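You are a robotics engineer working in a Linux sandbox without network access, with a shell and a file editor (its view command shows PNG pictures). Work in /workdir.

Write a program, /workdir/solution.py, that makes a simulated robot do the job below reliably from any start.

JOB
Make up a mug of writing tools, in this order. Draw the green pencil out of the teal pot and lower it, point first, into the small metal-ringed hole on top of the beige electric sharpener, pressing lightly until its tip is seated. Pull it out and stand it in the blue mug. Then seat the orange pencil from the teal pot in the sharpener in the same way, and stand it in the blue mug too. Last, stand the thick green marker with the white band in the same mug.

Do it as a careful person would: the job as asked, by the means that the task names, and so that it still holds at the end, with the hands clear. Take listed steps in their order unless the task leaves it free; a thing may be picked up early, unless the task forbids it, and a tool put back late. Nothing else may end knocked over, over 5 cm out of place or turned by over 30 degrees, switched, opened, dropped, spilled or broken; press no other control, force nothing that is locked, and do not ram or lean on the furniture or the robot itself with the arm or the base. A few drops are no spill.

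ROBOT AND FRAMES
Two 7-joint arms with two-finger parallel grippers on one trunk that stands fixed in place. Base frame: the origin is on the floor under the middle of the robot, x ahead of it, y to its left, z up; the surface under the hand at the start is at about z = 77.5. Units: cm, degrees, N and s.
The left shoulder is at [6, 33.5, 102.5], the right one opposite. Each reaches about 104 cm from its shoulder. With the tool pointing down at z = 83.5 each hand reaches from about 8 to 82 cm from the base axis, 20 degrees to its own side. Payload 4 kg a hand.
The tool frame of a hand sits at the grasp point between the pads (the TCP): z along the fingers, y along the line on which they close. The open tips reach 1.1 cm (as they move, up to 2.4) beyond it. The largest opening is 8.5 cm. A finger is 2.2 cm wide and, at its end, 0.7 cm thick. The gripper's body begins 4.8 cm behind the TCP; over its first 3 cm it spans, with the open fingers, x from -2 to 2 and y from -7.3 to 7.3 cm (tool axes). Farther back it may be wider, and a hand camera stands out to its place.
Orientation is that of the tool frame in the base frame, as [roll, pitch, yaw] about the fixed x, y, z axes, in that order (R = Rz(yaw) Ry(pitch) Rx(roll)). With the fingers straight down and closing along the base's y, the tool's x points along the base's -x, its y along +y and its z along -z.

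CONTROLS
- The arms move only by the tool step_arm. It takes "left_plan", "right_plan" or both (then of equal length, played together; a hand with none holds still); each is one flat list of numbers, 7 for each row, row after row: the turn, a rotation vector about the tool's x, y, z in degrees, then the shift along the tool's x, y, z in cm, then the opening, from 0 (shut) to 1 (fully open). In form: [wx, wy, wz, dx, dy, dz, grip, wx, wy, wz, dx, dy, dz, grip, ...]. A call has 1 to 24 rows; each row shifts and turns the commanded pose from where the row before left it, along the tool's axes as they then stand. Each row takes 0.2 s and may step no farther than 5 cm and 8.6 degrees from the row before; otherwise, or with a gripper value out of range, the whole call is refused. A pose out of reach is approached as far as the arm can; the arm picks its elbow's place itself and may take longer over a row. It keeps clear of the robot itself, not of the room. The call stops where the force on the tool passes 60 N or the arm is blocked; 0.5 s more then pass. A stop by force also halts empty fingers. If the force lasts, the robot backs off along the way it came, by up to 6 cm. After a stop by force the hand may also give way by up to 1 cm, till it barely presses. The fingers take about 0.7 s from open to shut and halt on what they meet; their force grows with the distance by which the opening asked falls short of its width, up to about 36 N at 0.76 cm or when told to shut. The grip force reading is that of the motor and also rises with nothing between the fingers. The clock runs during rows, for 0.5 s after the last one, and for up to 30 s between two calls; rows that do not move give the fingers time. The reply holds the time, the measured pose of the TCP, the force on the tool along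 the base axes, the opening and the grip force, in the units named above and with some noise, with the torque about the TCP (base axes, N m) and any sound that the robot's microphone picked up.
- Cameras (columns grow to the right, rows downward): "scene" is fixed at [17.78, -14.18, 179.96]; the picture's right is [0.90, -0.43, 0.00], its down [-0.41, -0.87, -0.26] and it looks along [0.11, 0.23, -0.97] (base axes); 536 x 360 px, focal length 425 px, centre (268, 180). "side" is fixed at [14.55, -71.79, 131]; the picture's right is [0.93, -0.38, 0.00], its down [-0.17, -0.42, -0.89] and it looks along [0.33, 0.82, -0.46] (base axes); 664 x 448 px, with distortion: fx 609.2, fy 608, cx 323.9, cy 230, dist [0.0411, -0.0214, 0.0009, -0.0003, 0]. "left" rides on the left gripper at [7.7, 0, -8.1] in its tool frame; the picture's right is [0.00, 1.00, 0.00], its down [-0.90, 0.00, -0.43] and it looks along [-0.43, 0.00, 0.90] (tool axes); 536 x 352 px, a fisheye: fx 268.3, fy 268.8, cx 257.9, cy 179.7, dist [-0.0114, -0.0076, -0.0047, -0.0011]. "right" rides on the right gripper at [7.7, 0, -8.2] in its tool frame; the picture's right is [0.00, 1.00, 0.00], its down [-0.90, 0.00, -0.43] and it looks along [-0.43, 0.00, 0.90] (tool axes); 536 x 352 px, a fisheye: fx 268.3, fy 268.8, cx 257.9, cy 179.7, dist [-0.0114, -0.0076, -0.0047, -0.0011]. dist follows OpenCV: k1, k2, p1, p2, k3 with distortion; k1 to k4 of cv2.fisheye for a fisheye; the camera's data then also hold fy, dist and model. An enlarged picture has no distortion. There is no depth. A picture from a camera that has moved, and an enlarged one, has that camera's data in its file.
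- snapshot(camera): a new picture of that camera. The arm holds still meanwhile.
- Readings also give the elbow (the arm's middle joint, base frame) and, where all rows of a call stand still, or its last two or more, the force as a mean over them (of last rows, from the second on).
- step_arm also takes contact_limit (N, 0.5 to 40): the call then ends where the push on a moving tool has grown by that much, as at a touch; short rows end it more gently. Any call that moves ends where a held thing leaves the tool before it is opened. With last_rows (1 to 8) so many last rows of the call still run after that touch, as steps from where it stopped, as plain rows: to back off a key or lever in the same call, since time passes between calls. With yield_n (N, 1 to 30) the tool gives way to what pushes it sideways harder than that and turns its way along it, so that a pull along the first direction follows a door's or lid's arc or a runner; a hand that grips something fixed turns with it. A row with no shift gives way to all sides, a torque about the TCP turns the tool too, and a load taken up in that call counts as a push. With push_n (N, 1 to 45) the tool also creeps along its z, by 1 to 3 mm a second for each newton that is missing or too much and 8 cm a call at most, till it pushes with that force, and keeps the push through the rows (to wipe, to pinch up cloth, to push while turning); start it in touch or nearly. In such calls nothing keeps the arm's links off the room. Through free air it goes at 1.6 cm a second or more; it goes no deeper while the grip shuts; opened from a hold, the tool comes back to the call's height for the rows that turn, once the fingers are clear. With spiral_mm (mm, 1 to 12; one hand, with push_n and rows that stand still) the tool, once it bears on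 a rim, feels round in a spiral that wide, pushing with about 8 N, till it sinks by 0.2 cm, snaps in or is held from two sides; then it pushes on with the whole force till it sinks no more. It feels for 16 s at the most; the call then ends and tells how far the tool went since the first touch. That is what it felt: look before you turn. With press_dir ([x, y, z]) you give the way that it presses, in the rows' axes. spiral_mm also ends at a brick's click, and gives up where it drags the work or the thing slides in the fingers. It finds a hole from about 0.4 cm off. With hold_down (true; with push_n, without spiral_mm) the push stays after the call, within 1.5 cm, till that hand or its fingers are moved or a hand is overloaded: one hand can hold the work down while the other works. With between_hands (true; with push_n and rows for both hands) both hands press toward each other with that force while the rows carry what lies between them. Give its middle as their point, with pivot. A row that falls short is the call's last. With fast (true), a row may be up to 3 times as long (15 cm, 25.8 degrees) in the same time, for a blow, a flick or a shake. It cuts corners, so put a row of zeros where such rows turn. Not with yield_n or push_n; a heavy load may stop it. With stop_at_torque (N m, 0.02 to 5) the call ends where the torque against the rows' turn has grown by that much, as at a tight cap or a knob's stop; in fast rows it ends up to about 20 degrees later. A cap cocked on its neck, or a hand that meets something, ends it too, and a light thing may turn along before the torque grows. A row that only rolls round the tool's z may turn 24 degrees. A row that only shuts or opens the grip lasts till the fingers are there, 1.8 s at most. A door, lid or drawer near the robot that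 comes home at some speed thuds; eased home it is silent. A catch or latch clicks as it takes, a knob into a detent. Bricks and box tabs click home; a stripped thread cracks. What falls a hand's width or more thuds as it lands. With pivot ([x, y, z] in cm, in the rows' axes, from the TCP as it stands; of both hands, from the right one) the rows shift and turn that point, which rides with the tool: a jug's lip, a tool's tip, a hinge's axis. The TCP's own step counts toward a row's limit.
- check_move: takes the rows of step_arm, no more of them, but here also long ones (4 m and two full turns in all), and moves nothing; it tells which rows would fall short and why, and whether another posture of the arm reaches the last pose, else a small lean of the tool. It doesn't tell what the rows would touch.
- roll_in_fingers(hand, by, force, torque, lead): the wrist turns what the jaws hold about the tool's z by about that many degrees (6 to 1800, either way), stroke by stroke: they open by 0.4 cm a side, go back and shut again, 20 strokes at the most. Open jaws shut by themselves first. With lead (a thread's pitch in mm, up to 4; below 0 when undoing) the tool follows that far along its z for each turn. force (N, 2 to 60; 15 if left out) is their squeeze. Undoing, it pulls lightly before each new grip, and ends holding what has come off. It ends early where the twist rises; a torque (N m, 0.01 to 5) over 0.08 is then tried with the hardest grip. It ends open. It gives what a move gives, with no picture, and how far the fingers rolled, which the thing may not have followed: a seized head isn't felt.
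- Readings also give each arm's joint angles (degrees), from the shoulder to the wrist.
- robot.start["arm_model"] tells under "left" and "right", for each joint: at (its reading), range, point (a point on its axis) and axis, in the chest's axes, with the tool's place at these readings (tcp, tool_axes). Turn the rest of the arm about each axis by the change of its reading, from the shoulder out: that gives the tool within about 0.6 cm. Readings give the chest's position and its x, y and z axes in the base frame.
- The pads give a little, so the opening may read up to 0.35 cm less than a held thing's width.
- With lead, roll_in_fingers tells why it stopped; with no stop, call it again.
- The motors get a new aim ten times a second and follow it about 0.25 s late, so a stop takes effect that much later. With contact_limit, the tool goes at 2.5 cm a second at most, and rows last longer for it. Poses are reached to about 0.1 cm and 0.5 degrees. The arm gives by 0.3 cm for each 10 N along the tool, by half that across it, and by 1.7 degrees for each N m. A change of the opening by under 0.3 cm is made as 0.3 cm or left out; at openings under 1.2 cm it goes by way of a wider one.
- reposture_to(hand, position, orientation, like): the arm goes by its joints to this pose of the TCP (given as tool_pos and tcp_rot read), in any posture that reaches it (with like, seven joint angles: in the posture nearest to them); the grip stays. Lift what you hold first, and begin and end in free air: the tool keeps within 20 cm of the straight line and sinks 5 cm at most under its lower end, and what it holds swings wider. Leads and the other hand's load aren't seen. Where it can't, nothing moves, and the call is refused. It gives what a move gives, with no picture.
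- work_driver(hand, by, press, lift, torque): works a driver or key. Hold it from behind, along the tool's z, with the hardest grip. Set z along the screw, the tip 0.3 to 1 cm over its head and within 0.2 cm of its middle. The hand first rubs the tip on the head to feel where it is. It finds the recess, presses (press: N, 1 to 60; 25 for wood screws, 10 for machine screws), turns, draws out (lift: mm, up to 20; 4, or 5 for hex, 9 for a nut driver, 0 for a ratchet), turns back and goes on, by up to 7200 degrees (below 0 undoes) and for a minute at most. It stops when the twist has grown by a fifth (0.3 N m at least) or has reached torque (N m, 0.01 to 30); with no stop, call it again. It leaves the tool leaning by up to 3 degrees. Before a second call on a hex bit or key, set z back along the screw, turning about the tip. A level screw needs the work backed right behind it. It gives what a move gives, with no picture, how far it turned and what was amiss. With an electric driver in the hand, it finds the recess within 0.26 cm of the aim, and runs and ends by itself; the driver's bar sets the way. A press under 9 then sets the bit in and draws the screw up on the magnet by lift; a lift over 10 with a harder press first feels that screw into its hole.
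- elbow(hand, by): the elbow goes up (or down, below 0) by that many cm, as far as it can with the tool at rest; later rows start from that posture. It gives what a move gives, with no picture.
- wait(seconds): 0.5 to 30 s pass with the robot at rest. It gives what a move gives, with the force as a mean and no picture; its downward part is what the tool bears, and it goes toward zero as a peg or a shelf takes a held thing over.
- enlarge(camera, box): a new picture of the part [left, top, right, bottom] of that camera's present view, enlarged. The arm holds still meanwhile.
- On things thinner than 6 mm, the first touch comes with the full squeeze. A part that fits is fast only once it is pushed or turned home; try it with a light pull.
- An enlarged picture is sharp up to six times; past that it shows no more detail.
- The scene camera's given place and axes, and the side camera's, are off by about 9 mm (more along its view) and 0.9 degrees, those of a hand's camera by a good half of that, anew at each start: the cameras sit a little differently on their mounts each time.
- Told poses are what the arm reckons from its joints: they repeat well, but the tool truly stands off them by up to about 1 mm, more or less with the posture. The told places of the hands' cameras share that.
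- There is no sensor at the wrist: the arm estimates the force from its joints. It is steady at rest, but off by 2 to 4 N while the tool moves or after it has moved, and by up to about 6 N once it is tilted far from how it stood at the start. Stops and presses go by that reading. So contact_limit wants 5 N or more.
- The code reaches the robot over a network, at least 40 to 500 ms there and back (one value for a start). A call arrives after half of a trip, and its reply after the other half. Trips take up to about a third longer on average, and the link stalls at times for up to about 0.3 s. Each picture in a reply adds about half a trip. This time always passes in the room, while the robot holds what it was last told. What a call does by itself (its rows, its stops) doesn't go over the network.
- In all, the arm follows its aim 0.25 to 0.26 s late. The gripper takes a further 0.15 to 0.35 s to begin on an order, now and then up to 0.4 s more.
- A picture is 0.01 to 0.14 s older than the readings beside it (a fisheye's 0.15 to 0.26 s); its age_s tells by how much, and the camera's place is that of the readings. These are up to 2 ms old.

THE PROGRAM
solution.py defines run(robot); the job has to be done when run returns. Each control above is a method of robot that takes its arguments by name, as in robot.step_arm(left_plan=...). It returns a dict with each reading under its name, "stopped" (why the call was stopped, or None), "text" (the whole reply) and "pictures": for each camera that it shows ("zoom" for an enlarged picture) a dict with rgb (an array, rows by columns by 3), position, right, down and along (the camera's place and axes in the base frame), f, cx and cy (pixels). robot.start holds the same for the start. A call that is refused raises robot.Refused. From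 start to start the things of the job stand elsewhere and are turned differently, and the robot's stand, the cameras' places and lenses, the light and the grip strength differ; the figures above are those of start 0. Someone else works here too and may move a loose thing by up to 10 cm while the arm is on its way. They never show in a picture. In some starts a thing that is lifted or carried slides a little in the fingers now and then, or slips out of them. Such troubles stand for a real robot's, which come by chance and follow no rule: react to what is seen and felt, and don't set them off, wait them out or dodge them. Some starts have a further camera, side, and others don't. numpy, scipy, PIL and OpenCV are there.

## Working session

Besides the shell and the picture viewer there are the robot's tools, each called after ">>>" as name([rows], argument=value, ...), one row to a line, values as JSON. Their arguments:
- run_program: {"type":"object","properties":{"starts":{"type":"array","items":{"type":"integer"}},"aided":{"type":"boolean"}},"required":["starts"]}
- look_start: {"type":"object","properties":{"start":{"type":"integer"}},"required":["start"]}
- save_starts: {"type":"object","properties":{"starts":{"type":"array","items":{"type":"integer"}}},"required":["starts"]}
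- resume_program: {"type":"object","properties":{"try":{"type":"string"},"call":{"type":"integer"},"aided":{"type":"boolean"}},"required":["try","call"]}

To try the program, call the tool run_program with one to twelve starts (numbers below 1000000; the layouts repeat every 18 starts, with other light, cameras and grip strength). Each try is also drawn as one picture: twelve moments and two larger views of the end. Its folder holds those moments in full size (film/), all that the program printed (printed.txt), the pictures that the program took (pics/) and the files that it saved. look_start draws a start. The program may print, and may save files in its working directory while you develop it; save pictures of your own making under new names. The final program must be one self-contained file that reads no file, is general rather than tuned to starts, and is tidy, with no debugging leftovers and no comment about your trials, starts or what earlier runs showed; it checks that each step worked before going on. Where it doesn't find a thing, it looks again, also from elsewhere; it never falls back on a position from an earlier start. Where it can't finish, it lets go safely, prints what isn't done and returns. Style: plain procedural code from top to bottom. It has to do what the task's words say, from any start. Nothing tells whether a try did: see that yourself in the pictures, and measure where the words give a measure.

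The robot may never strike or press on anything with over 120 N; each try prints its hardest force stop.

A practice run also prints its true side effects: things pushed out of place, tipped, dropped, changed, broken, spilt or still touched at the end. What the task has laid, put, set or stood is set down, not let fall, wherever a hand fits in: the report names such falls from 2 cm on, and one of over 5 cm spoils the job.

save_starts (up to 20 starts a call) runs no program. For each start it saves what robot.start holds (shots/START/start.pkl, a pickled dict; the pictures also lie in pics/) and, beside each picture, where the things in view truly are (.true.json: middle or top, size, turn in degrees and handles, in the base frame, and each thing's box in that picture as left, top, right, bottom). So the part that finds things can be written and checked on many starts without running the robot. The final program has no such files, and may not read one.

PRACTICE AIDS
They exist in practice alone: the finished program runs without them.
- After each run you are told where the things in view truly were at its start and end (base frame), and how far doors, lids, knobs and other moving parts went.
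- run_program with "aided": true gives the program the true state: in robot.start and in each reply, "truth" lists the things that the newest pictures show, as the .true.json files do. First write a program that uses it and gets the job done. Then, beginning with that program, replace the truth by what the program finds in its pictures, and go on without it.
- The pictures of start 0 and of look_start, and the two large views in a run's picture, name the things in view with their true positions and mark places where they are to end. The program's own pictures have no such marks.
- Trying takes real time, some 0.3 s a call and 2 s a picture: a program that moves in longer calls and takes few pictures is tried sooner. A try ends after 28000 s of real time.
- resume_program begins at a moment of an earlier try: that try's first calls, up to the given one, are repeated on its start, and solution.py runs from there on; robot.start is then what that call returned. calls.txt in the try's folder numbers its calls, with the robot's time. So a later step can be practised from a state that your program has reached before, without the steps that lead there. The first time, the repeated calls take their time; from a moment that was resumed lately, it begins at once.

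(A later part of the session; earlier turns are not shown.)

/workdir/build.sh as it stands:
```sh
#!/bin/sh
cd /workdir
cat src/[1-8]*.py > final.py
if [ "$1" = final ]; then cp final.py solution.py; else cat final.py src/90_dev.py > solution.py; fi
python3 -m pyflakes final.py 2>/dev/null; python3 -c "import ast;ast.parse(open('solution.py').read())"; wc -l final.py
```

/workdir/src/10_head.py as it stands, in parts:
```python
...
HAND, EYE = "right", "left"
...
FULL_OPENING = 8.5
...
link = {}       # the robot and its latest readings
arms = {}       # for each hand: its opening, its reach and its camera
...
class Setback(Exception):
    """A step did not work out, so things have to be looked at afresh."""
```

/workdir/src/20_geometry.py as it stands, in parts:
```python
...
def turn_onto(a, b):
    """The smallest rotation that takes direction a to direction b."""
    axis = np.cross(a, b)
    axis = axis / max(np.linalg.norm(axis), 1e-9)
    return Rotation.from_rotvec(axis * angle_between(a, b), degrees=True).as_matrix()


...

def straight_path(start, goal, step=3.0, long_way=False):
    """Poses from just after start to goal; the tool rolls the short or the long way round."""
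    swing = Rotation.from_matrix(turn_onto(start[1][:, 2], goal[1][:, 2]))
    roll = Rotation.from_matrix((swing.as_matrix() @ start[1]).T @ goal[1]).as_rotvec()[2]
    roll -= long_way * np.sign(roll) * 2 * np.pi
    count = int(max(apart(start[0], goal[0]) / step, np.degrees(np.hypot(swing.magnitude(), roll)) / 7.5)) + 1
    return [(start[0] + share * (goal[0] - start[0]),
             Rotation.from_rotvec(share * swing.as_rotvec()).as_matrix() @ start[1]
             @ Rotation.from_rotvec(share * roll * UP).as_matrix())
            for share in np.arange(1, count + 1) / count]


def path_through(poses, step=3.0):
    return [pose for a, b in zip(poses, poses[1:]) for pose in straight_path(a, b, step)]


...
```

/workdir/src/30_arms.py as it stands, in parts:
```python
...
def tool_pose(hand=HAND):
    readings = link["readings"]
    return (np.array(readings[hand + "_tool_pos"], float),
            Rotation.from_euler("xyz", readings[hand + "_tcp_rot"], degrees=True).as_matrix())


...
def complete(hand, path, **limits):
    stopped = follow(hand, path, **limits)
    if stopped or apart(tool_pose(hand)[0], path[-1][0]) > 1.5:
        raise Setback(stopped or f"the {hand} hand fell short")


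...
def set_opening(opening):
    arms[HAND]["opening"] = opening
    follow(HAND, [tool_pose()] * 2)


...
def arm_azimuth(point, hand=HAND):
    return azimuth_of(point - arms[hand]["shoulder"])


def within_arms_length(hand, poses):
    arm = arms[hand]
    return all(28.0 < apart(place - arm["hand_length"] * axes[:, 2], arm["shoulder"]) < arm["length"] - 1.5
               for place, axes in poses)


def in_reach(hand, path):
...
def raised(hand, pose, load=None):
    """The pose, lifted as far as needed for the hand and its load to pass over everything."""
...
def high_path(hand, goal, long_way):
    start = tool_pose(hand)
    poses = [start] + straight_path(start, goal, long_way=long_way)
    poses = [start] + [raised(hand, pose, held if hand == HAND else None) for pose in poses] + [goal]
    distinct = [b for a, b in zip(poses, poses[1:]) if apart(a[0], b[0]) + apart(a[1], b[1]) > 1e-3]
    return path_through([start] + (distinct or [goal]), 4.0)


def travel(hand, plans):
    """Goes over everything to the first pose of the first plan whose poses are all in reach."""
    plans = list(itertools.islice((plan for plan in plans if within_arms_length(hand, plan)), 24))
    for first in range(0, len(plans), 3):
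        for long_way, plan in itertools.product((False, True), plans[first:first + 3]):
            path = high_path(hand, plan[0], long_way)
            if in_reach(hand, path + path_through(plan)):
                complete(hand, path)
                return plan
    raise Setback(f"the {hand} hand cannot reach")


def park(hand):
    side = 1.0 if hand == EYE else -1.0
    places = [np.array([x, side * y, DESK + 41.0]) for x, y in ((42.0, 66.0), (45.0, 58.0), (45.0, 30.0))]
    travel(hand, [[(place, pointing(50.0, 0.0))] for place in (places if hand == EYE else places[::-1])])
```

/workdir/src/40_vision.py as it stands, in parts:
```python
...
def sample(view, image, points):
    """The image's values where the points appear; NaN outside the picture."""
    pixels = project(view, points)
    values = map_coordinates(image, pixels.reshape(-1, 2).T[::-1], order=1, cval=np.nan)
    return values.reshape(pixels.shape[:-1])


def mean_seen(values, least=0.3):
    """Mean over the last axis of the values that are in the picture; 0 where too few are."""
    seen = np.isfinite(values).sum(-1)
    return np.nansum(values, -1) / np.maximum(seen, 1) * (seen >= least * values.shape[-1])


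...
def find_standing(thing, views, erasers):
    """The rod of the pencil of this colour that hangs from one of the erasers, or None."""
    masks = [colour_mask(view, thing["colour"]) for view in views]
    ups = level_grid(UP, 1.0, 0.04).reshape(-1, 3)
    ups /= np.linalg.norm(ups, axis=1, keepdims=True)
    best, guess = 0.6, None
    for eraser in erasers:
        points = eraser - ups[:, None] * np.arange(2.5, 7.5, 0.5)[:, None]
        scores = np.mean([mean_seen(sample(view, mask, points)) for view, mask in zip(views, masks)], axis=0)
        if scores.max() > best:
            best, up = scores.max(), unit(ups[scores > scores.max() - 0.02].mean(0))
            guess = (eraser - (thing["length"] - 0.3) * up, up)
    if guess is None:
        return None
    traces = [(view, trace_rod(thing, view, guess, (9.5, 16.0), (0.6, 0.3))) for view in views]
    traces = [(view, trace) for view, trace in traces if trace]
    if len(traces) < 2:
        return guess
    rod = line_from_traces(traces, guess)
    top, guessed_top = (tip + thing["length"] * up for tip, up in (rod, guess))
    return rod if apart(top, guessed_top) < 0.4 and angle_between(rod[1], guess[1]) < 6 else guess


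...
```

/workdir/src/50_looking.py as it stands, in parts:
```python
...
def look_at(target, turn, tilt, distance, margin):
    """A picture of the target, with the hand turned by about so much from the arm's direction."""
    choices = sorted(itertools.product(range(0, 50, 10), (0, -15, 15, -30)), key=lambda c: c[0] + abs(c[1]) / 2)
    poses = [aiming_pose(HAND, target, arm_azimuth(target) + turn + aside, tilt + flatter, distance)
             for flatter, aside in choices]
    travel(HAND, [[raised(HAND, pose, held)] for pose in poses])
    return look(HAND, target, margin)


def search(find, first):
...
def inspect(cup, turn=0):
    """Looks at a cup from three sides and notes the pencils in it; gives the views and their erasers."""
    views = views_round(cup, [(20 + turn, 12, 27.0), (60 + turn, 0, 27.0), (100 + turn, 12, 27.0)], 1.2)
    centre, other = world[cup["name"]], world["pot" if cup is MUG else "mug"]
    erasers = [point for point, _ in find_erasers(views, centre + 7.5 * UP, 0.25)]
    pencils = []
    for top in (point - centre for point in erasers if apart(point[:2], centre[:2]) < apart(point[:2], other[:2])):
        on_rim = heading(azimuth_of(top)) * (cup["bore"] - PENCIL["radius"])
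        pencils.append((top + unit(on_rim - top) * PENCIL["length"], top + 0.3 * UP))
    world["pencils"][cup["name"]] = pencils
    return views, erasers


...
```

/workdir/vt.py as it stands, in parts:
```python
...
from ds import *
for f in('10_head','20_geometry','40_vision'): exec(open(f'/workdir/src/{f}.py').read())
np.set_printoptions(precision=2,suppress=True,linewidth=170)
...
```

View /workdir/v/a.png

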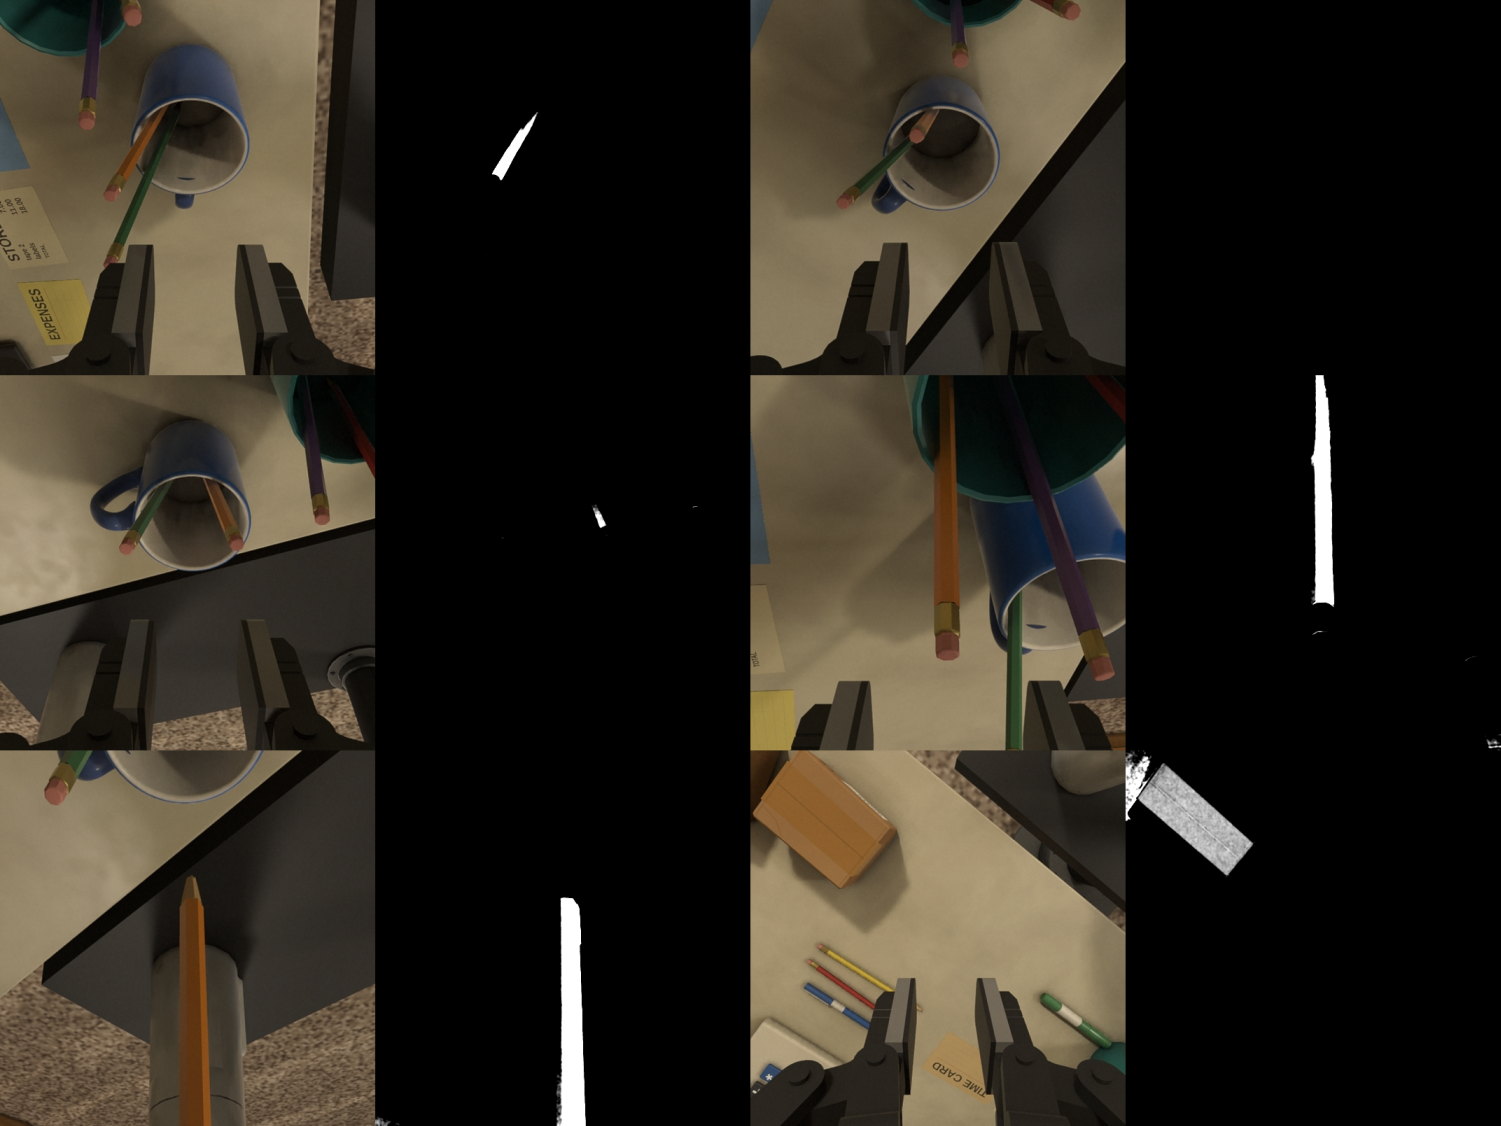

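```bash
cd /workdir && cat > ed.py <<'E'
def sub(name,old,new,count=1):
    p=f'/workdir/src/{name}.py';s=open(p).read()
    assert s.count(old)>=1,(name,old[:60]);assert count!=1 or s.count(old)==1,('many',old[:60])
    open(p,'w').write(s.replace(old,new))
def between(name,a,b,new):
    p=f'/workdir/src/{name}.py';s=open(p).read()
    i=s.index(a);j=s.index(b,i) if b else len(s)
    open(p,'w').write(s[:i]+new+s[j:])
E
python3 - <<'E'
from ed import *
sub('40_vision','''        scores = np.mean([mean_seen(sample(view, mask, points)) for view, mask in zip(views, masks)], axis=0)
''','''        scores = [mean_seen(sample(view, mask, points)) for view, mask in zip(views, masks)]
        scores = np.average(np.sort(scores, axis=0), axis=0, weights=[0.2] + [1.0] * (len(views) - 1))
''')
sub('50_looking',"[(20 + turn, 12, 27.0), (60 + turn, 0, 27.0), (100 + turn, 12, 27.0)]","[(18 + turn, 22, 27.0), (60 + turn, 14, 27.0), (102 + turn, 22, 27.0)]")
sub('50_looking','''    travel(HAND, [[raised(HAND, pose, held)] for pose in poses])
''','''    travel(HAND, [[raised(HAND, pose, held)] for pose in poses])
    if not held and arms[HAND]["opening"] < FULL_OPENING:
        set_opening(FULL_OPENING)
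''')
between('30_arms','def travel(','def park','''def ways_round(hand, goal):
    """The two ways to roll the wrist to the goal, the one that suits its last joint first."""
    start = tool_pose(hand)
    roll = np.degrees(roll_between(start[1], goal[1]))
    swing = arm_azimuth(goal[0], hand) - arm_azimuth(start[0], hand)
    long_first = abs(link["readings"][hand + "_joint angles"][6] - roll - swing) > 180.0
    return long_first, not long_first


def travel(hand, plans):
    """Goes over everything to the first pose of the first plan whose poses are all in reach."""
    for plan in itertools.islice((plan for plan in plans if within_arms_length(hand, plan)), 24):
        for long_way in ways_round(hand, plan[0]):
            path = high_path(hand, plan[0], long_way)
            if in_reach(hand, path + path_through(plan)):
                complete(hand, path)
                return plan
    raise Setback(f"the {hand} hand cannot reach")


''')
sub('20_geometry','''def straight_path(''','''def roll_between(start, goal):
    """The turn about the tool's z, in radians, that is left once that axis has been swung over."""
    swung = turn_onto(start[:, 2], goal[:, 2]) @ start
    return Rotation.from_matrix(swung.T @ goal).as_rotvec()[2]


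def straight_path(''')
sub('20_geometry','''    roll = Rotation.from_matrix((swing.as_matrix() @ start[1]).T @ goal[1]).as_rotvec()[2]
''','''    roll = roll_between(start[1], goal[1])
''')
E
./build.sh; cat > rep.py <<'E'
import sys,glob,re
for d in sorted(glob.glob(f'/workdir/runs/{sys.argv[1]}*')):
    L=open(d+'/dev.txt').read().split('\n')
    print('==',d.split('/')[-1],'looks',sum(' look ' in l for l in L),'unreach',sum('unreachable' in l for l in L),'measures',sum('-> press_home' in l for l in L),'|',open(d+'/printed.txt').read().strip().replace('\n',' / ')[:600])
    for i,l in enumerate(L):
        if ('!!' in l and '!!' not in L[i-1]) or 'heard' in l or 'Traceback' in l or ('stopped' in l and 'changed by as much' not in l) or 'press_home False' in l or 'find_standing None' in l or 'stands_in False' in l: print('  ',i+1,l.strip()[:230])
E
```

```text
1088 final.py
```

>>> run_program(starts=[6,9,13,15,2,3])

```text
start 6: the program ran to its end; ended at 239 s after 223 calls; force stops 0; side effects: none; picture: runs/006_start6/film.png
truly, at the start (base frame, cm): pencil middle [38.7, -7.0, 86.7], turned -36.0 degrees; pencil sharpener hole top [70.0, -3.0, 82.5], turned -90.0 degrees; mug blue top [37.2, 38.5, 78.2], turned -37.0 degrees; pencil middle [38.7, -3.0, 86.7], turned 36.0 degrees; marker middle [34.0, -15.5, 78.2], turned 180.0 degrees; pencil middle [35.0, -8.2, 86.7], turned -108.0 degrees; time card middle [50.5, -22.5, 77.5], turned -87.0 degrees; gift certificate middle [50.5, -8.0, 77.5], turned -92.0 degrees; pencil middle [32.6, -5.0, 86.7], turned 180.0 degrees; pencil middle [35.0, -1.8, 86.7], turned 108.0 degrees; teal pencil pot middle [36.0, -5.0, 82.5], turned 180.0 degrees; pencil sharpener middle [70.0, -3.0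, 82.5], turned -90.0 degrees; adding machine clear key middle [63.4, -37.4, 80.2], slid to -0.0 (shut 0.0, open 0.3); time stamp clock middle [75.5, -19.0, 85.5], turned -90.0 degrees; adding machine one key middle [66.4, -37.4, 80.9], slid to -0.0 (shut 0.0, open 0.3); adding machine four key middle [69.4, -37.4, 81.6], slid to -0.0 (shut 0.0, open 0.3)
truly, at the end (base frame, cm): pencil middle [34.1, 39.1, 86.9], turned -100.0 degrees; pencil sharpener hole top [70.0, -3.0, 82.5], turned -90.0 degrees; mug blue top [37.2, 38.5, 78.2], turned -37.0 degrees; pencil middle [38.7, -3.0, 86.7], turned 36.0 degrees; marker middle [34.0, -15.5, 78.2], turned 180.0 degrees; pencil middle [35.0, -8.2, 86.7], turned -108.0 degrees; out tray middle [34.0, 74.0, 79.0], turned 0.0 degrees; time card middle [50.5, -22.5, 77.5], turned -87.0 degrees; thick envelope middle [53.0, 69.0, 77.8], turned -94.0 degrees; pencil middle [32.7, -5.1, 86.7], turned -180.0 degrees; pencil middle [46.8, -43.0, 77.8], turned 2.0 degrees; pencil middle [50.2, -43.0, 77.8], turned 178.0 degrees; adding machine clear key middle [63.4, -37.4, 80.2], slid to -0.0 (shut 0.0, open 0.3); pen middle [53.2, -43.0, 77.9], turned 0.0 degrees; pencil middle [35.0, -1.8, 86.7], turned 108.0 degrees; adding machine zero key middle [63.4, -40.5, 80.2], slid to -0.0 (shut 0.0, open 0.3)
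truly, parts that move: adding machine clear key slides from 0 (shut) to 3 (open) mm: -0 at the start, -0 to -0 on the way, -0 at the end; adding machine one key slides from 0 (shut) to 3 (open) mm: -0 at the start, -0 to -0 on the way, -0 at the end; adding machine four key slides from 0 (shut) to 3 (open) mm: -0 at the start, -0 to -0 on the way, -0 at the end; adding machine zero key slides from 0 (shut) to 3 (open) mm: -0 at the start, -0 to -0 on the way, -0 at the end; seal embosser lever turns from 0 (shut) to 11 (open) degrees: -0 at the start, -0 to -0 on the way, -0 at the end; adding machine seven key slides from 0 (shut) to 3 (open) mm: -0 at the start, -0 to -0 on the way, -0 at the end; hole punch lever turns from 0 (shut) to 11 (open) degrees: -0 at the start, -0 to -0 on the way, -0 at the end; stapler lever turns from 0 (shut) to 11 (open) degrees: -0 at the start, -0 to -0 on the way, -0 at the end
green pencil: the right hand cannot reach
green pencil: the right hand cannot reach
green pencil: the right hand cannot reach
green pencil: the right hand cannot reach
green pencil: the right hand cannot reach
green pencil: the right hand cannot reach
green pencil: the right hand cannot reach
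green pencil: the right hand cannot reach
green pencil: the right hand cannot reach
green pencil: the right hand cannot reach
green pencil: the right hand cannot reach
Not done: green pencil, orange pencil, marker

start 9: the program ran to its end; ended at 420 s after 292 calls; force stops 0; side effects: none; picture: runs/006_start9/film.png
truly, at the start (base frame, cm): pencil middle [38.7, -7.0, 86.7], turned -36.0 degrees; pencil sharpener hole top [70.0, -3.0, 82.5], turned -90.0 degrees; mug blue top [23.9, 6.0, 78.2], turned -13.0 degrees; pencil middle [38.7, -3.0, 86.7], turned 36.0 degrees; marker middle [34.0, -15.5, 78.2], turned 180.0 degrees; pencil middle [35.0, -8.2, 86.7], turned -108.0 degrees; pencil middle [35.0, -1.8, 86.7], turned 108.0 degrees; pencil middle [32.6, -5.0, 86.7], turned 180.0 degrees; store receipt middle [50.5, 20.5, 77.5], turned -88.0 degrees; teal pencil pot middle [36.0, -5.0, 82.5], turned 180.0 degrees; index card middle [50.5, 6.5, 77.5], turned -90.0 degrees; mug middle [25.6, 5.6, 82.2], turned -13.0 degrees; time card middle [50.5, -22.5, 77.5], turned -87.0 degrees; seal embosser lever middle [69.1, 12.0, 83.8], turned to -0.0 degrees (shut 0.0, open 11.0); expense card middle [50.5, 35.0, 77.5], turned -93.0 degrees; hole punch lever middle [68.3, 27.0, 83.3], turned to -0.0 degrees (shut 0.0, open 11.0)
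truly, at the end (base frame, cm): pencil middle [21.2, 7.5, 86.9], turned -39.0 degrees; pencil sharpener hole top [70.0, -3.0, 82.5], turned -90.0 degrees; mug blue top [23.9, 6.0, 78.2], turned -13.0 degrees; pencil middle [21.7, 3.8, 86.9], turned 43.0 degrees; marker middle [25.3, 7.8, 84.7], turned 138.0 degrees; pencil middle [35.2, -8.2, 86.7], turned -109.0 degrees; out tray middle [34.0, 74.0, 79.0], turned 0.0 degrees; time card middle [50.5, -22.5, 77.5], turned -87.0 degrees; thick envelope middle [53.0, 69.0, 77.8], turned -94.0 degrees; pencil middle [32.7, -4.8, 86.7], turned 180.0 degrees; pencil middle [46.8, -43.0, 77.8], turned 2.0 degrees; pencil middle [50.2, -43.0, 77.8], turned 178.0 degrees; adding machine clear key middle [63.4, -37.3, 80.2], slid to -0.0 (shut 0.0, open 0.3); pen middle [53.2, -43.0, 77.9], turned 0.0 degrees; adding machine zero key middle [63.4, -40.4, 80.2], slid to -0.0 (shut 0.0, open 0.3); pencil middle [35.1, -1.8, 86.7], turned 107.0 degrees
truly, parts that move: seal embosser lever turns from 0 (shut) to 11 (open) degrees: -0 at the start, -0 to -0 on the way, -0 at the end; hole punch lever turns from 0 (shut) to 11 (open) degrees: -0 at the start, -0 to -0 on the way, -0 at the end; adding machine four key slides from 0 (shut) to 3 (open) mm: -0 at the start, -0 to -0 on the way, -0 at the end; adding machine one key slides from 0 (shut) to 3 (open) mm: -0 at the start, -0 to -0 on the way, -0 at the end; adding machine seven key slides from 0 (shut) to 3 (open) mm: -0 at the start, -0 to -0 on the way, -0 at the end; adding machine clear key slides from 0 (shut) to 3 (open) mm: -0 at the start, -0 to -0 on the way, -0 at the end; adding machine zero key slides from 0 (shut) to 3 (open) mm: -0 at the start, -0 to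 -0 on the way, -0 at the end
All three stand in the mug.

start 13: the program ran to its end; ended at 285 s after 220 calls; force stops 0; side effects: none; picture: runs/006_start13/film.png
truly, at the start (base frame, cm): pencil middle [38.7, -2.0, 86.7], turned -36.0 degrees; mug blue top [33.3, 42.7, 78.2], turned -93.0 degrees; pencil middle [38.7, 2.0, 86.7], turned 36.0 degrees; marker middle [34.0, -10.5, 78.2], turned 180.0 degrees; pencil middle [35.0, -3.2, 86.7], turned -108.0 degrees; pencil middle [32.6, 0.0, 86.7], turned 180.0 degrees; pencil middle [35.0, 3.2, 86.7], turned 108.0 degrees; teal pencil pot middle [36.0, 0.0, 82.5], turned 180.0 degrees; gift certificate middle [50.5, -3.0, 77.5], turned -92.0 degrees; time card middle [50.5, -17.5, 77.5], turned -87.0 degrees; index card middle [50.5, 11.5, 77.5], turned -90.0 degrees; pencil sharpener middle [70.0, 2.0, 82.5], turned -90.0 degrees; store receipt middle [50.5, 25.5, 77.5], turned -88.0 degrees; mug middle [33.2, 40.9, 82.2], turned -93.0 degrees; adding machine clear key middle [63.4, -32.4, 80.2], slid to -0.0 (shut 0.0, open 0.3); time stamp clock middle [75.5, -14.0, 85.5], turned -90.0 degrees
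truly, at the end (base frame, cm): pencil middle [30.2, 43.4, 86.9], turned -98.0 degrees; mug blue top [33.3, 42.7, 78.2], turned -93.0 degrees; pencil middle [38.8, 1.9, 86.7], turned 36.0 degrees; marker middle [34.0, -10.5, 78.2], turned 180.0 degrees; pencil middle [46.8, -38.0, 77.8], turned 2.0 degrees; pencil middle [50.2, -38.0, 77.8], turned 178.0 degrees; pen middle [53.2, -38.0, 77.9], turned 0.0 degrees; adding machine clear key middle [63.4, -32.4, 80.2], slid to -0.0 (shut 0.0, open 0.3); pencil middle [35.0, -3.2, 86.7], turned -108.0 degrees; adding machine zero key middle [63.4, -35.5, 80.2], slid to -0.0 (shut 0.0, open 0.3); thick envelope middle [53.0, 74.0, 77.8], turned -94.0 degrees; time card middle [50.5, -17.5, 77.5], turned -87.0 degrees; out tray middle [34.0, 79.0, 79.0], turned 0.0 degrees; adding machine one key middle [66.4, -32.4, 80.9], slid to -0.0 (shut 0.0, open 0.3); adding machine two key middle [66.4, -35.5, 80.9], slid to -0.0 (shut 0.0, open 0.3); fuel receipt middle [51.0, 54.0, 77.5], turned -86.0 degrees
truly, parts that move: adding machine clear key slides from 0 (shut) to 3 (open) mm: -0 at the start, -0 to -0 on the way, -0 at the end; adding machine one key slides from 0 (shut) to 3 (open) mm: -0 at the start, -0 to -0 on the way, -0 at the end; seal embosser lever turns from 0 (shut) to 11 (open) degrees: -0 at the start, -0 to -0 on the way, -0 at the end; adding machine four key slides from 0 (shut) to 3 (open) mm: -0 at the start, -0 to -0 on the way, -0 at the end; adding machine seven key slides from 0 (shut) to 3 (open) mm: -0 at the start, -0 to -0 on the way, -0 at the end; adding machine five key slides from 0 (shut) to 3 (open) mm: -0 at the start, -0 to -0 on the way, -0 at the end; adding machine two key slides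 from 0 (shut) to 3 (open) mm: -0 at the start, -0 to -0 on the way, -0 at the end; adding machine eight key slides from 0 (shut) to 3 (open) mm: -0 at the start, -0 to -0 on the way, -0 at the end
green pencil: the right hand cannot reach
green pencil: the right hand cannot reach
green pencil: the right hand cannot reach
green pencil: the right hand cannot reach
green pencil: the right hand cannot reach
green pencil: the right hand cannot reach
green pencil: the right hand cannot reach
green pencil: the right hand cannot reach
green pencil: the right hand cannot reach
green pencil: the right hand cannot reach
green pencil: the right hand cannot reach
Not done: green pencil, orange pencil, marker

start 15: the program ran to its end; ended at 410 s after 301 calls; force stops 0; side effects: none; picture: runs/006_start15/film.png
truly, at the start (base frame, cm): pencil middle [43.7, -7.0, 86.7], turned -36.0 degrees; pencil sharpener hole top [75.0, -3.0, 82.5], turned -90.0 degrees; mug blue top [39.5, 10.0, 78.2], turned 53.0 degrees; pencil middle [43.7, -3.0, 86.7], turned 36.0 degrees; marker middle [39.0, -15.5, 78.2], turned 180.0 degrees; pencil middle [40.0, -8.2, 86.7], turned -108.0 degrees; time card middle [55.5, -22.5, 77.5], turned -87.0 degrees; pencil middle [37.6, -5.0, 86.7], turned 180.0 degrees; mug middle [40.6, 11.4, 82.2], turned 53.0 degrees; pencil middle [40.0, -1.8, 86.7], turned 108.0 degrees; teal pencil pot middle [41.0, -5.0, 82.5], turned 180.0 degrees; gift certificate middle [55.5, -8.0, 77.5], turned -92.0 degrees; pencil middle [51.8, -43.0, 77.8], turned 2.0 degrees; pencil middle [55.2, -43.0, 77.8], turned 178.0 degrees; adding machine clear key middle [68.4, -37.4, 80.2], slid to -0.0 (shut 0.0, open 0.3); pen middle [58.2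, -43.0, 77.9], turned 0.0 degrees
truly, at the end (base frame, cm): pencil middle [40.0, 13.1, 86.9], turned -53.0 degrees; pencil sharpener hole top [75.0, -3.0, 82.5], turned -90.0 degrees; mug blue top [39.5, 10.0, 78.2], turned 53.0 degrees; pencil middle [36.5, 10.6, 86.9], turned 3.0 degrees; marker middle [40.0, 7.7, 84.7], turned 135.0 degrees; pencil middle [40.4, -8.2, 86.7], turned -109.0 degrees; pencil middle [37.8, -4.7, 86.7], turned 180.0 degrees; out tray middle [39.0, 74.0, 79.0], turned 0.0 degrees; pencil middle [40.1, -1.8, 86.7], turned 107.0 degrees; time card middle [55.5, -22.5, 77.5], turned -87.0 degrees; pencil middle [51.8, -43.0, 77.8], turned 2.0 degrees; thick envelope middle [58.0, 69.0, 77.8], turned -94.0 degrees; pencil middle [55.2, -43.0, 77.8], turned 178.0 degrees; pen middle [58.2, -43.0, 77.9], turned 0.0 degrees; teal pencil pot middle [41.1, -5.0, 82.5], turned 180.0 degrees
truly, parts that move: adding machine clear key slides from 0 (shut) to 3 (open) mm: -0 at the start, -0 to -0 on the way, -0 at the end; adding machine one key slides from 0 (shut) to 3 (open) mm: -0 at the start, -0 to -0 on the way, -0 at the end; adding machine zero key slides from 0 (shut) to 3 (open) mm: -0 at the start, -0 to -0 on the way, -0 at the end; seal embosser lever turns from 0 (shut) to 11 (open) degrees: -0 at the start, -0 to -0 on the way, -0 at the end; adding machine four key slides from 0 (shut) to 3 (open) mm: -0 at the start, -0 to -0 on the way, -0 at the end; adding machine seven key slides from 0 (shut) to 3 (open) mm: -0 at the start, -0 to -0 on the way, -0 at the end; adding machine five key slides from 0 (shut) to 3 (open) mm: -0 at the start, -0 to -0 on the way, -0 at the end; adding machine eight key slides from 0 (shut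) to 3 (open) mm: -0 at the start, -0 to -0 on the way, -0 at the end
All three stand in the mug.

start 2: the program ran to its end; ended at 430 s after 345 calls; force stops 0; side effects: none; picture: runs/006_start2/film.png
truly, at the start (base frame, cm): pencil middle [38.7, -12.0, 86.7], turned -36.0 degrees; mug blue top [28.2, 15.2, 78.2], turned 36.0 degrees; pencil middle [38.7, -8.0, 86.7], turned 36.0 degrees; marker middle [34.0, -20.5, 78.2], turned 180.0 degrees; pencil middle [35.0, -6.8, 86.7], turned 108.0 degrees; pencil middle [32.6, -10.0, 86.7], turned 180.0 degrees; index card middle [50.5, 1.5, 77.5], turned -90.0 degrees; store receipt middle [50.5, 15.5, 77.5], turned -88.0 degrees; pencil middle [34.9, -13.2, 86.7], turned -108.0 degrees; mug middle [29.7, 16.2, 82.2], turned 36.0 degrees; teal pencil pot middle [36.0, -10.0, 82.5], turned 180.0 degrees; seal embosser lever middle [69.1, 7.0, 83.8], turned to -0.0 degrees (shut 0.0, open 11.0); gift certificate middle [50.5, -13.0, 77.5], turned -92.0 degrees; hole punch lever middle [68.4, 22.0, 83.3], turned to -0.0 degrees (shut 0.0, open 11.0); expense card middle [50.5, 30.0, 77.5], turned -93.0 degrees; seal embosser middle [68.3, 7.0, 82.5], turned -90.0 degrees
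truly, at the end (base frame, cm): pencil middle [25.1, 15.5, 87.0], turned -35.0 degrees; mug blue top [28.2, 15.2, 78.2], turned 36.0 degrees; pencil middle [27.4, 12.2, 86.9], turned 66.0 degrees; marker middle [30.3, 14.2, 84.7], turned 127.0 degrees; pencil middle [35.4, -13.2, 86.7], turned -110.0 degrees; pencil middle [32.9, -9.7, 86.7], turned 179.0 degrees; pencil middle [35.2, -6.8, 86.7], turned 106.0 degrees; out tray middle [34.0, 69.0, 79.0], turned 0.0 degrees; time card middle [50.5, -27.5, 77.5], turned -87.0 degrees; thick envelope middle [53.0, 64.0, 77.8], turned -94.0 degrees; teal pencil pot middle [36.2, -10.0, 82.5], turned 178.0 degrees; adding machine clear key middle [63.4, -42.4, 80.2], slid to -0.0 (shut 0.0, open 0.3); pencil middle [46.8, -48.0, 77.8], turned 2.0 degrees; gift certificate middle [50.5, -13.0, 77.5], turned -92.0 degrees; pencil middle [50.2, -48.0, 77.8], turned 178.0 degrees
truly, parts that move: seal embosser lever turns from 0 (shut) to 11 (open) degrees: -0 at the start, -0 to -0 on the way, -0 at the end; hole punch lever turns from 0 (shut) to 11 (open) degrees: -0 at the start, -0 to -0 on the way, -0 at the end; adding machine clear key slides from 0 (shut) to 3 (open) mm: -0 at the start, -0 to -0 on the way, -0 at the end; adding machine seven key slides from 0 (shut) to 3 (open) mm: -0 at the start, -0 to -0 on the way, -0 at the end; adding machine four key slides from 0 (shut) to 3 (open) mm: -0 at the start, -0 to -0 on the way, -0 at the end; adding machine one key slides from 0 (shut) to 3 (open) mm: -0 at the start, -0 to -0 on the way, -0 at the end; adding machine zero key slides from 0 (shut) to 3 (open) mm: -0 at the start, -0 to -0 on the way, -0 at the end
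All three stand in the mug.

start 3: the program ran to its end; ended at 361 s after 302 calls; force stops 0; side effects: none; picture: runs/006_start3/film.png
truly, at the start (base frame, cm): pencil middle [38.7, -7.0, 86.7], turned -36.0 degrees; pencil sharpener hole top [70.0, -3.0, 82.5], turned -90.0 degrees; mug blue top [33.1, 29.9, 78.2], turned -102.0 degrees; pencil middle [38.7, -3.0, 86.7], turned 36.0 degrees; marker middle [34.0, -15.5, 78.2], turned 180.0 degrees; pencil middle [35.0, -1.8, 86.7], turned 108.0 degrees; time card middle [50.5, -22.5, 77.5], turned -87.0 degrees; pencil middle [35.0, -8.2, 86.7], turned -108.0 degrees; pencil middle [32.6, -5.0, 86.7], turned 180.0 degrees; mug middle [32.7, 28.1, 82.2], turned -102.0 degrees; store receipt middle [50.5, 20.5, 77.5], turned -88.0 degrees; index card middle [50.5, 6.5, 77.5], turned -90.0 degrees; adding machine clear key middle [63.4, -37.4, 80.2], slid to -0.0 (shut 0.0, open 0.3); pencil middle [46.8, -43.0, 77.8], turned 2.0 degrees; teal pencil pot middle [36.0, -5.0, 82.5], turned 180.0 degrees; pencil middle [50.2, -43.0, 77.8], turned 178.0 degrees
truly, at the end (base frame, cm): pencil middle [35.0, 32.5, 86.9], turned -85.0 degrees; pencil sharpener hole top [70.0, -3.0, 82.5], turned -90.0 degrees; mug blue top [33.1, 29.9, 78.2], turned -102.0 degrees; pencil middle [36.0, 28.6, 86.9], turned 43.0 degrees; marker middle [31.2, 28.5, 84.7], turned 60.0 degrees; pencil middle [35.1, -8.3, 86.7], turned -108.0 degrees; out tray middle [34.0, 74.0, 79.0], turned 0.0 degrees; time card middle [50.5, -22.5, 77.5], turned -87.0 degrees; pencil middle [32.8, -5.0, 86.7], turned 180.0 degrees; thick envelope middle [53.0, 69.0, 77.8], turned -94.0 degrees; pencil middle [46.8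, -43.0, 77.8], turned 2.0 degrees; pencil middle [50.2, -43.0, 77.8], turned 178.0 degrees; adding machine clear key middle [63.4, -37.4, 80.2], slid to -0.0 (shut 0.0, open 0.3); pen middle [53.2, -43.0, 77.9], turned 0.0 degrees; pencil middle [35.1, -1.9, 86.7], turned 107.0 degrees; adding machine zero key middle [63.4, -40.5, 80.2], slid to -0.0 (shut 0.0, open 0.3)
truly, parts that move: adding machine clear key slides from 0 (shut) to 3 (open) mm: -0 at the start, -0 to -0 on the way, -0 at the end; adding machine one key slides from 0 (shut) to 3 (open) mm: -0 at the start, -0 to -0 on the way, -0 at the end; adding machine zero key slides from 0 (shut) to 3 (open) mm: -0 at the start, -0 to -0 on the way, -0 at the end; adding machine two key slides from 0 (shut) to 3 (open) mm: -0 at the start, -0 to -0 on the way, -0 at the end; seal embosser lever turns from 0 (shut) to 11 (open) degrees: -0 at the start, -0 to -0 on the way, -0 at the end; adding machine four key slides from 0 (shut) to 3 (open) mm: -0 at the start, -0 to -0 on the way, -0 at the end; adding machine seven key slides from 0 (shut) to 3 (open) mm: -0 at the start, -0 to -0 on the way, -0 at the end; hole punch lever turns from 0 (shut) to 11 (open) degrees: -0 at the start, -0 to -0 on the way, -0 at the end
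All three stand in the mug.
```

```bash
cd /workdir && python3 rep.py 006 | grep -v "cannot reach')" | cut -c1-330; grep -n -A16 "take_lying marker" runs/006_start2/dev.txt | cut -c1-200 | head -30
```

```text
== 006_start13 looks 51 unreach 0 measures 1 | green pencil: the right hand cannot reach / green pencil: the right hand cannot reach / green pencil: the right hand cannot reach / green pencil: the right hand cannot reach / green pencil: the right hand cannot reach / green pencil: the right hand cannot reach / green pencil: the r
== 006_start15 looks 63 unreach 0 measures 2 | All three stand in the mug.
== 006_start2 looks 61 unreach 50 measures 2 | All three stand in the mug.
== 006_start3 looks 63 unreach 0 measures 2 | All three stand in the mug.
== 006_start6 looks 51 unreach 0 measures 1 | green pencil: the right hand cannot reach / green pencil: the right hand cannot reach / green pencil: the right hand cannot reach / green pencil: the right hand cannot reach / green pencil: the right hand cannot reach / green pencil: the right hand cannot reach / green pencil: the ri
== 006_start9 looks 61 unreach 6 measures 2 | All three stand in the mug.
295:   take_lying marker [[ 34.1  -13.71  78.25] [-0. -1.  0.]]
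296-     mv r 2 [ 33.78 -22.72 100.4 ] az-94 t10 [  83    7   61  112    3   69 -118] w 4.13 t 349.4 
297-     mv r 31 [ 34.06 -26.04  86.08] az90 t45 [102 -68 100 132  34  40  68] w 4.13 t 357.6 
298-     look 53 right
299-     -> find_lying [[ 34.2  -20.11  78.25] [-0. -1.  0.]]
300-     mv r 11 [ 34.19 -26.07  80.99] az90 t45 [105 -72 110 133  41  34  69] w 4.13 t 362.4 
301-     mv r 6 [ 34.19 -26.11  80.01] az90 t45 [106 -72 111 133  42  33  70] w 4.13 t 364.3 
302-     close_on marker [[ 34.2  -13.61  78.25] [-0. -1.  0.]] [1.00 7.00]
303-       mv r 2 [ 34.19 -26.12  80.02] az90 t45 [106 -72 111 133  42  33  70] w 1.61 t 366.1 
304-       look 54 right
305-       -> seen_aside [0.09 view [[ 34.1  -14.61  78.25] [ 34.17 -19.51  78.25]]]
306-     mv r 4 [ 34.2  -27.63  81.51] az90 t45 [102 -72 108 131  40  38  71] w 1.61 t 369.2 
307-   mv l 1 [ 42.01  66.06 118.48] az5 t0 [-55  29 -28  46  14 108 164] w 8.52 t 370.4 
308-   stand_in mug
309-     unreachable right [35.46 13.83 99.21]
310-     unreachable right [35.46 13.83 99.21]
311-     unreachable right [35.6  15.5  99.21]
```

```bash
cd /workdir && grep -E "^ *(mv r|inspect|draw_out|stand_in|take_lying|pencils|seat_in|search)" runs/006_start2/dev.txt | awk 'NR<30 || NR>95' | cut -c1-120 | sed 's/  */ /g'; grep -c . runs/006_start2/dev.txt
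```

```text
 search_for_cup pot [ 39.79 -23.02 113.23]
 mv r 41 [ 37.36 -26.79 111.69] az-123 t10 [ -7 8 -28 87 10 94 -144] w 8.52 t 15.8 
 mv r 6 [ 36.58 -12.7 109.08] az-84 t10 [ 9 15 -42 85 17 90 -134] w 8.52 t 20.1 
 mv r 6 [ 35.45 -11.48 109.16] az-121 t8 [ 14 16 -33 83 10 92 -169] w 8.52 t 23.9 
 mv r 5 [ 34.02 -14.34 100.34] az62 t25 [ -6 -5 -22 126 -29 45 -115] w 8.52 t 27.6 
 mv r 7 [ 37.52 -17.76 111.74] az98 t5 [ -2 5 -25 89 -3 85 -105] w 8.52 t 31.7 
 mv r 6 [ 41.28 -14.22 101.31] az137 t25 [ -6 26 -27 88 -11 81 -60] w 8.52 t 35.5 
 mv r 5 [ 36.55 -9.84 103.39] az-33 t8 [ 19 12 -30 98 15 71 -85] w 8.52 t 39.1 
 search_for_ring [68. 0. 77.5]
 mv r 11 [ 62.75 -13.25 108.55] az68 t10 [ 11 38 -11 47 -1 89 -130] w 8.52 t 45.0 
 mv r 3 [ 68.49 -17.57 107.02] az83 t10 [ 6 50 -12 26 0 101 -113] w 8.52 t 48.8 
 search_for_cup mug [36.08 14.57 87.5 ]
 mv r 15 [ 36.68 10.06 111.48] az-82 t10 [ 54 39 -12 39 14 111 -142] w 8.52 t 54.4 
 mv r 4 [ 29.56 13.27 108.61] az-52 t10 [ 59 35 -19 54 19 99 -128] w 8.52 t 58.2 
 inspect pot 0
 mv r 11 [ 30.6 -18.44 105.25] az55 t22 [ 28 -16 9 123 -13 56 -138] w 8.52 t 63.0 
 mv r 6 [ 37.07 -18.23 106.22] az98 t14 [ 30 3 18 102 -16 74 -90] w 8.52 t 66.8 
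 mv r 6 [ 43.43 -16.76 105.11] az140 t22 [ 20 23 14 81 -21 92 -45] w 8.52 t 70.7 
 pencils [ 36.07 -10.25 87.5 ] [array([-1.6, -4.3, 7.9]), array([-1.5, 4.9, 7.8]), array([ 3.9, -2.6, 7.9]),
 draw_out green pencil [[ 37.44 -11.12 78.05] [ 0.14 -0.1 0.98]]
 mv r 2 [ 43.43 -16.79 105.13] az140 t22 [ 20 23 14 81 -21 92 -45] w 3.65 t 74.2 
 mv r 5 [ 41.81 -15.59 99.27] az125 t41 [ 12 30 16 92 -38 90 -44] w 3.65 t 76.2 
 mv r 16 [ 39.42 -12.58 92.58] az125 t41 [ 14 33 14 102 -42 78 -40] w 3.65 t 81.7 
 mv r 2 [ 39.46 -12.59 92.64] az126 t42 [ 14 33 14 101 -41 78 -40] w 0.77 t 83.5 
 mv r 9 [ 41.16 -13.91 104.4 ] az125 t41 [ 13 26 15 89 -38 95 -51] w 0.77 t 87.6 
 seat_in_sharpener
 mv r 15 [ 68.6 -10.02 107.44] az57 t32 [ 24 35 29 65 -45 69 -115] w 0.77 t 91.6 
 mv r 5 [ 69.92 -8.19 103.68] az56 t33 [ 26 38 29 66 -48 64 -113] w 0.77 t 103.8 
 mv r 3 [ 69.95 -8.04 102.87] az56 t33 [ 26 38 29 67 -48 63 -112] w 0.77 t 108.4 
 mv r 2 [27.14 11.63 92.74] az118 t39 [ 60 29 26 110 -65 58 -45] w 2.4 t 321.7 
 mv r 10 [ 27.65 8.84 102.18] az118 t39 [ 60 18 28 105 -53 67 -58] w 2.4 t 324.5 
 inspect mug 0
 mv r 7 [ 27.01 5.69 104.62] az83 t22 [ 101 6 53 106 -22 53 -136] w 2.4 t 326.9 
 mv r 2 [ 27.03 5.7 104.61] az83 t22 [ 101 6 53 106 -22 53 -136] w 8.52 t 329.1 
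 mv r 6 [ 32.65 8.96 105.85] az125 t14 [ 74 26 40 78 -30 83 -88] w 8.52 t 333.0 
 mv r 6 [ 37.72 13.09 104.65] az168 t22 [ 54 46 25 43 -35 108 -53] w 8.52 t 336.8 
 pencils [28.2 15.25 87. ] [array([-4.3, 0.1, 8.7]), array([-1.3, -4.6, 8.5])]
 mv r 13 [ 35.14 -14.68 111.68] az-103 t10 [ 84 13 60 85 -3 94 -127] w 8.52 t 342.0 
 mv r 5 [ 33.77 -22.72 100.41] az-95 t10 [ 83 7 61 112 3 70 -118] w 8.52 t 345.9 
 take_lying marker [[ 34.1 -13.71 78.25] [-0. -1. 0.]]
 mv r 2 [ 33.78 -22.72 100.4 ] az-94 t10 [ 83 7 61 112 3 69 -118] w 4.13 t 349.4 
 mv r 31 [ 34.06 -26.04 86.08] az90 t45 [102 -68 100 132 34 40 68] w 4.13 t 357.6 
 mv r 11 [ 34.19 -26.07 80.99] az90 t45 [105 -72 110 133 41 34 69] w 4.13 t 362.4 
 mv r 6 [ 34.19 -26.11 80.01] az90 t45 [106 -72 111 133 42 33 70] w 4.13 t 364.3 
 mv r 2 [ 34.19 -26.12 80.02] az90 t45 [106 -72 111 133 42 33 70] w 1.61 t 366.1 
 mv r 4 [ 34.2 -27.63 81.51] az90 t45 [102 -72 108 131 40 38 71] w 1.61 t 369.2 
 stand_in mug
 mv r 28 [ 32.06 13.03 110.57] az131 t52 [ 175 -46 108 80 -8 67 -107] w 1.61 t 385.9 
 mv r 6 [ 32.04 12.92 101.57] az131 t52 [ 175 -52 111 89 -5 57 -102] w 1.56 t 391.8 
 mv r 1 [ 32.14 12.87 101.65] az132 t53 [ 175 -53 111 89 -5 57 -101] w 1.56 t 394.4 
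 mv r 21 [31.95 12.76 91.25] az132 t53 [ 175 -65 112 95 6 47 -101] w 1.39 t 399.4 
 mv r 7 [32.04 12.7 90.24] az132 t53 [ 175 -66 112 95 7 46 -101] w 1.39 t 401.5 
 mv r 2 [32.06 12.69 90.27] az132 t53 [ 176 -66 112 95 7 46 -101] w 3.05 t 404.7 
 mv r 10 [34.65 10.73 99.09] az131 t53 [ 172 -59 107 89 3 58 -104] w 3.07 t 407.4 
 inspect mug 0
 mv r 9 [ 26.98 5.62 104.58] az82 t22 [ 175 -9 116 107 -2 49 -153] w 3.05 t 410.2 
 mv r 2 [ 26.96 5.67 104.59] az83 t22 [ 175 -9 116 107 -2 50 -153] w 8.52 t 412.1 
 mv r 6 [ 34.07 7.14 104.23] az125 t24 [ 175 -46 94 86 29 73 -132] w 8.52 t 417.5 
 mv r 3 [ 38.12 6.06 100.43] az138 t42 [ 171 -66 90 79 27 78 -111] w 8.52 t 424.2 
 pencils [28.17 15.16 87. ] [array([-1.3, -4.6, 8.5]), array([-4.3, 0.2, 8.6])]
 mv r 14 [ 45.03 -29.91 118.63] az-40 t0 [ 134 -22 102 70 23 104 -155] w 8.52 t 429.7 
392
```

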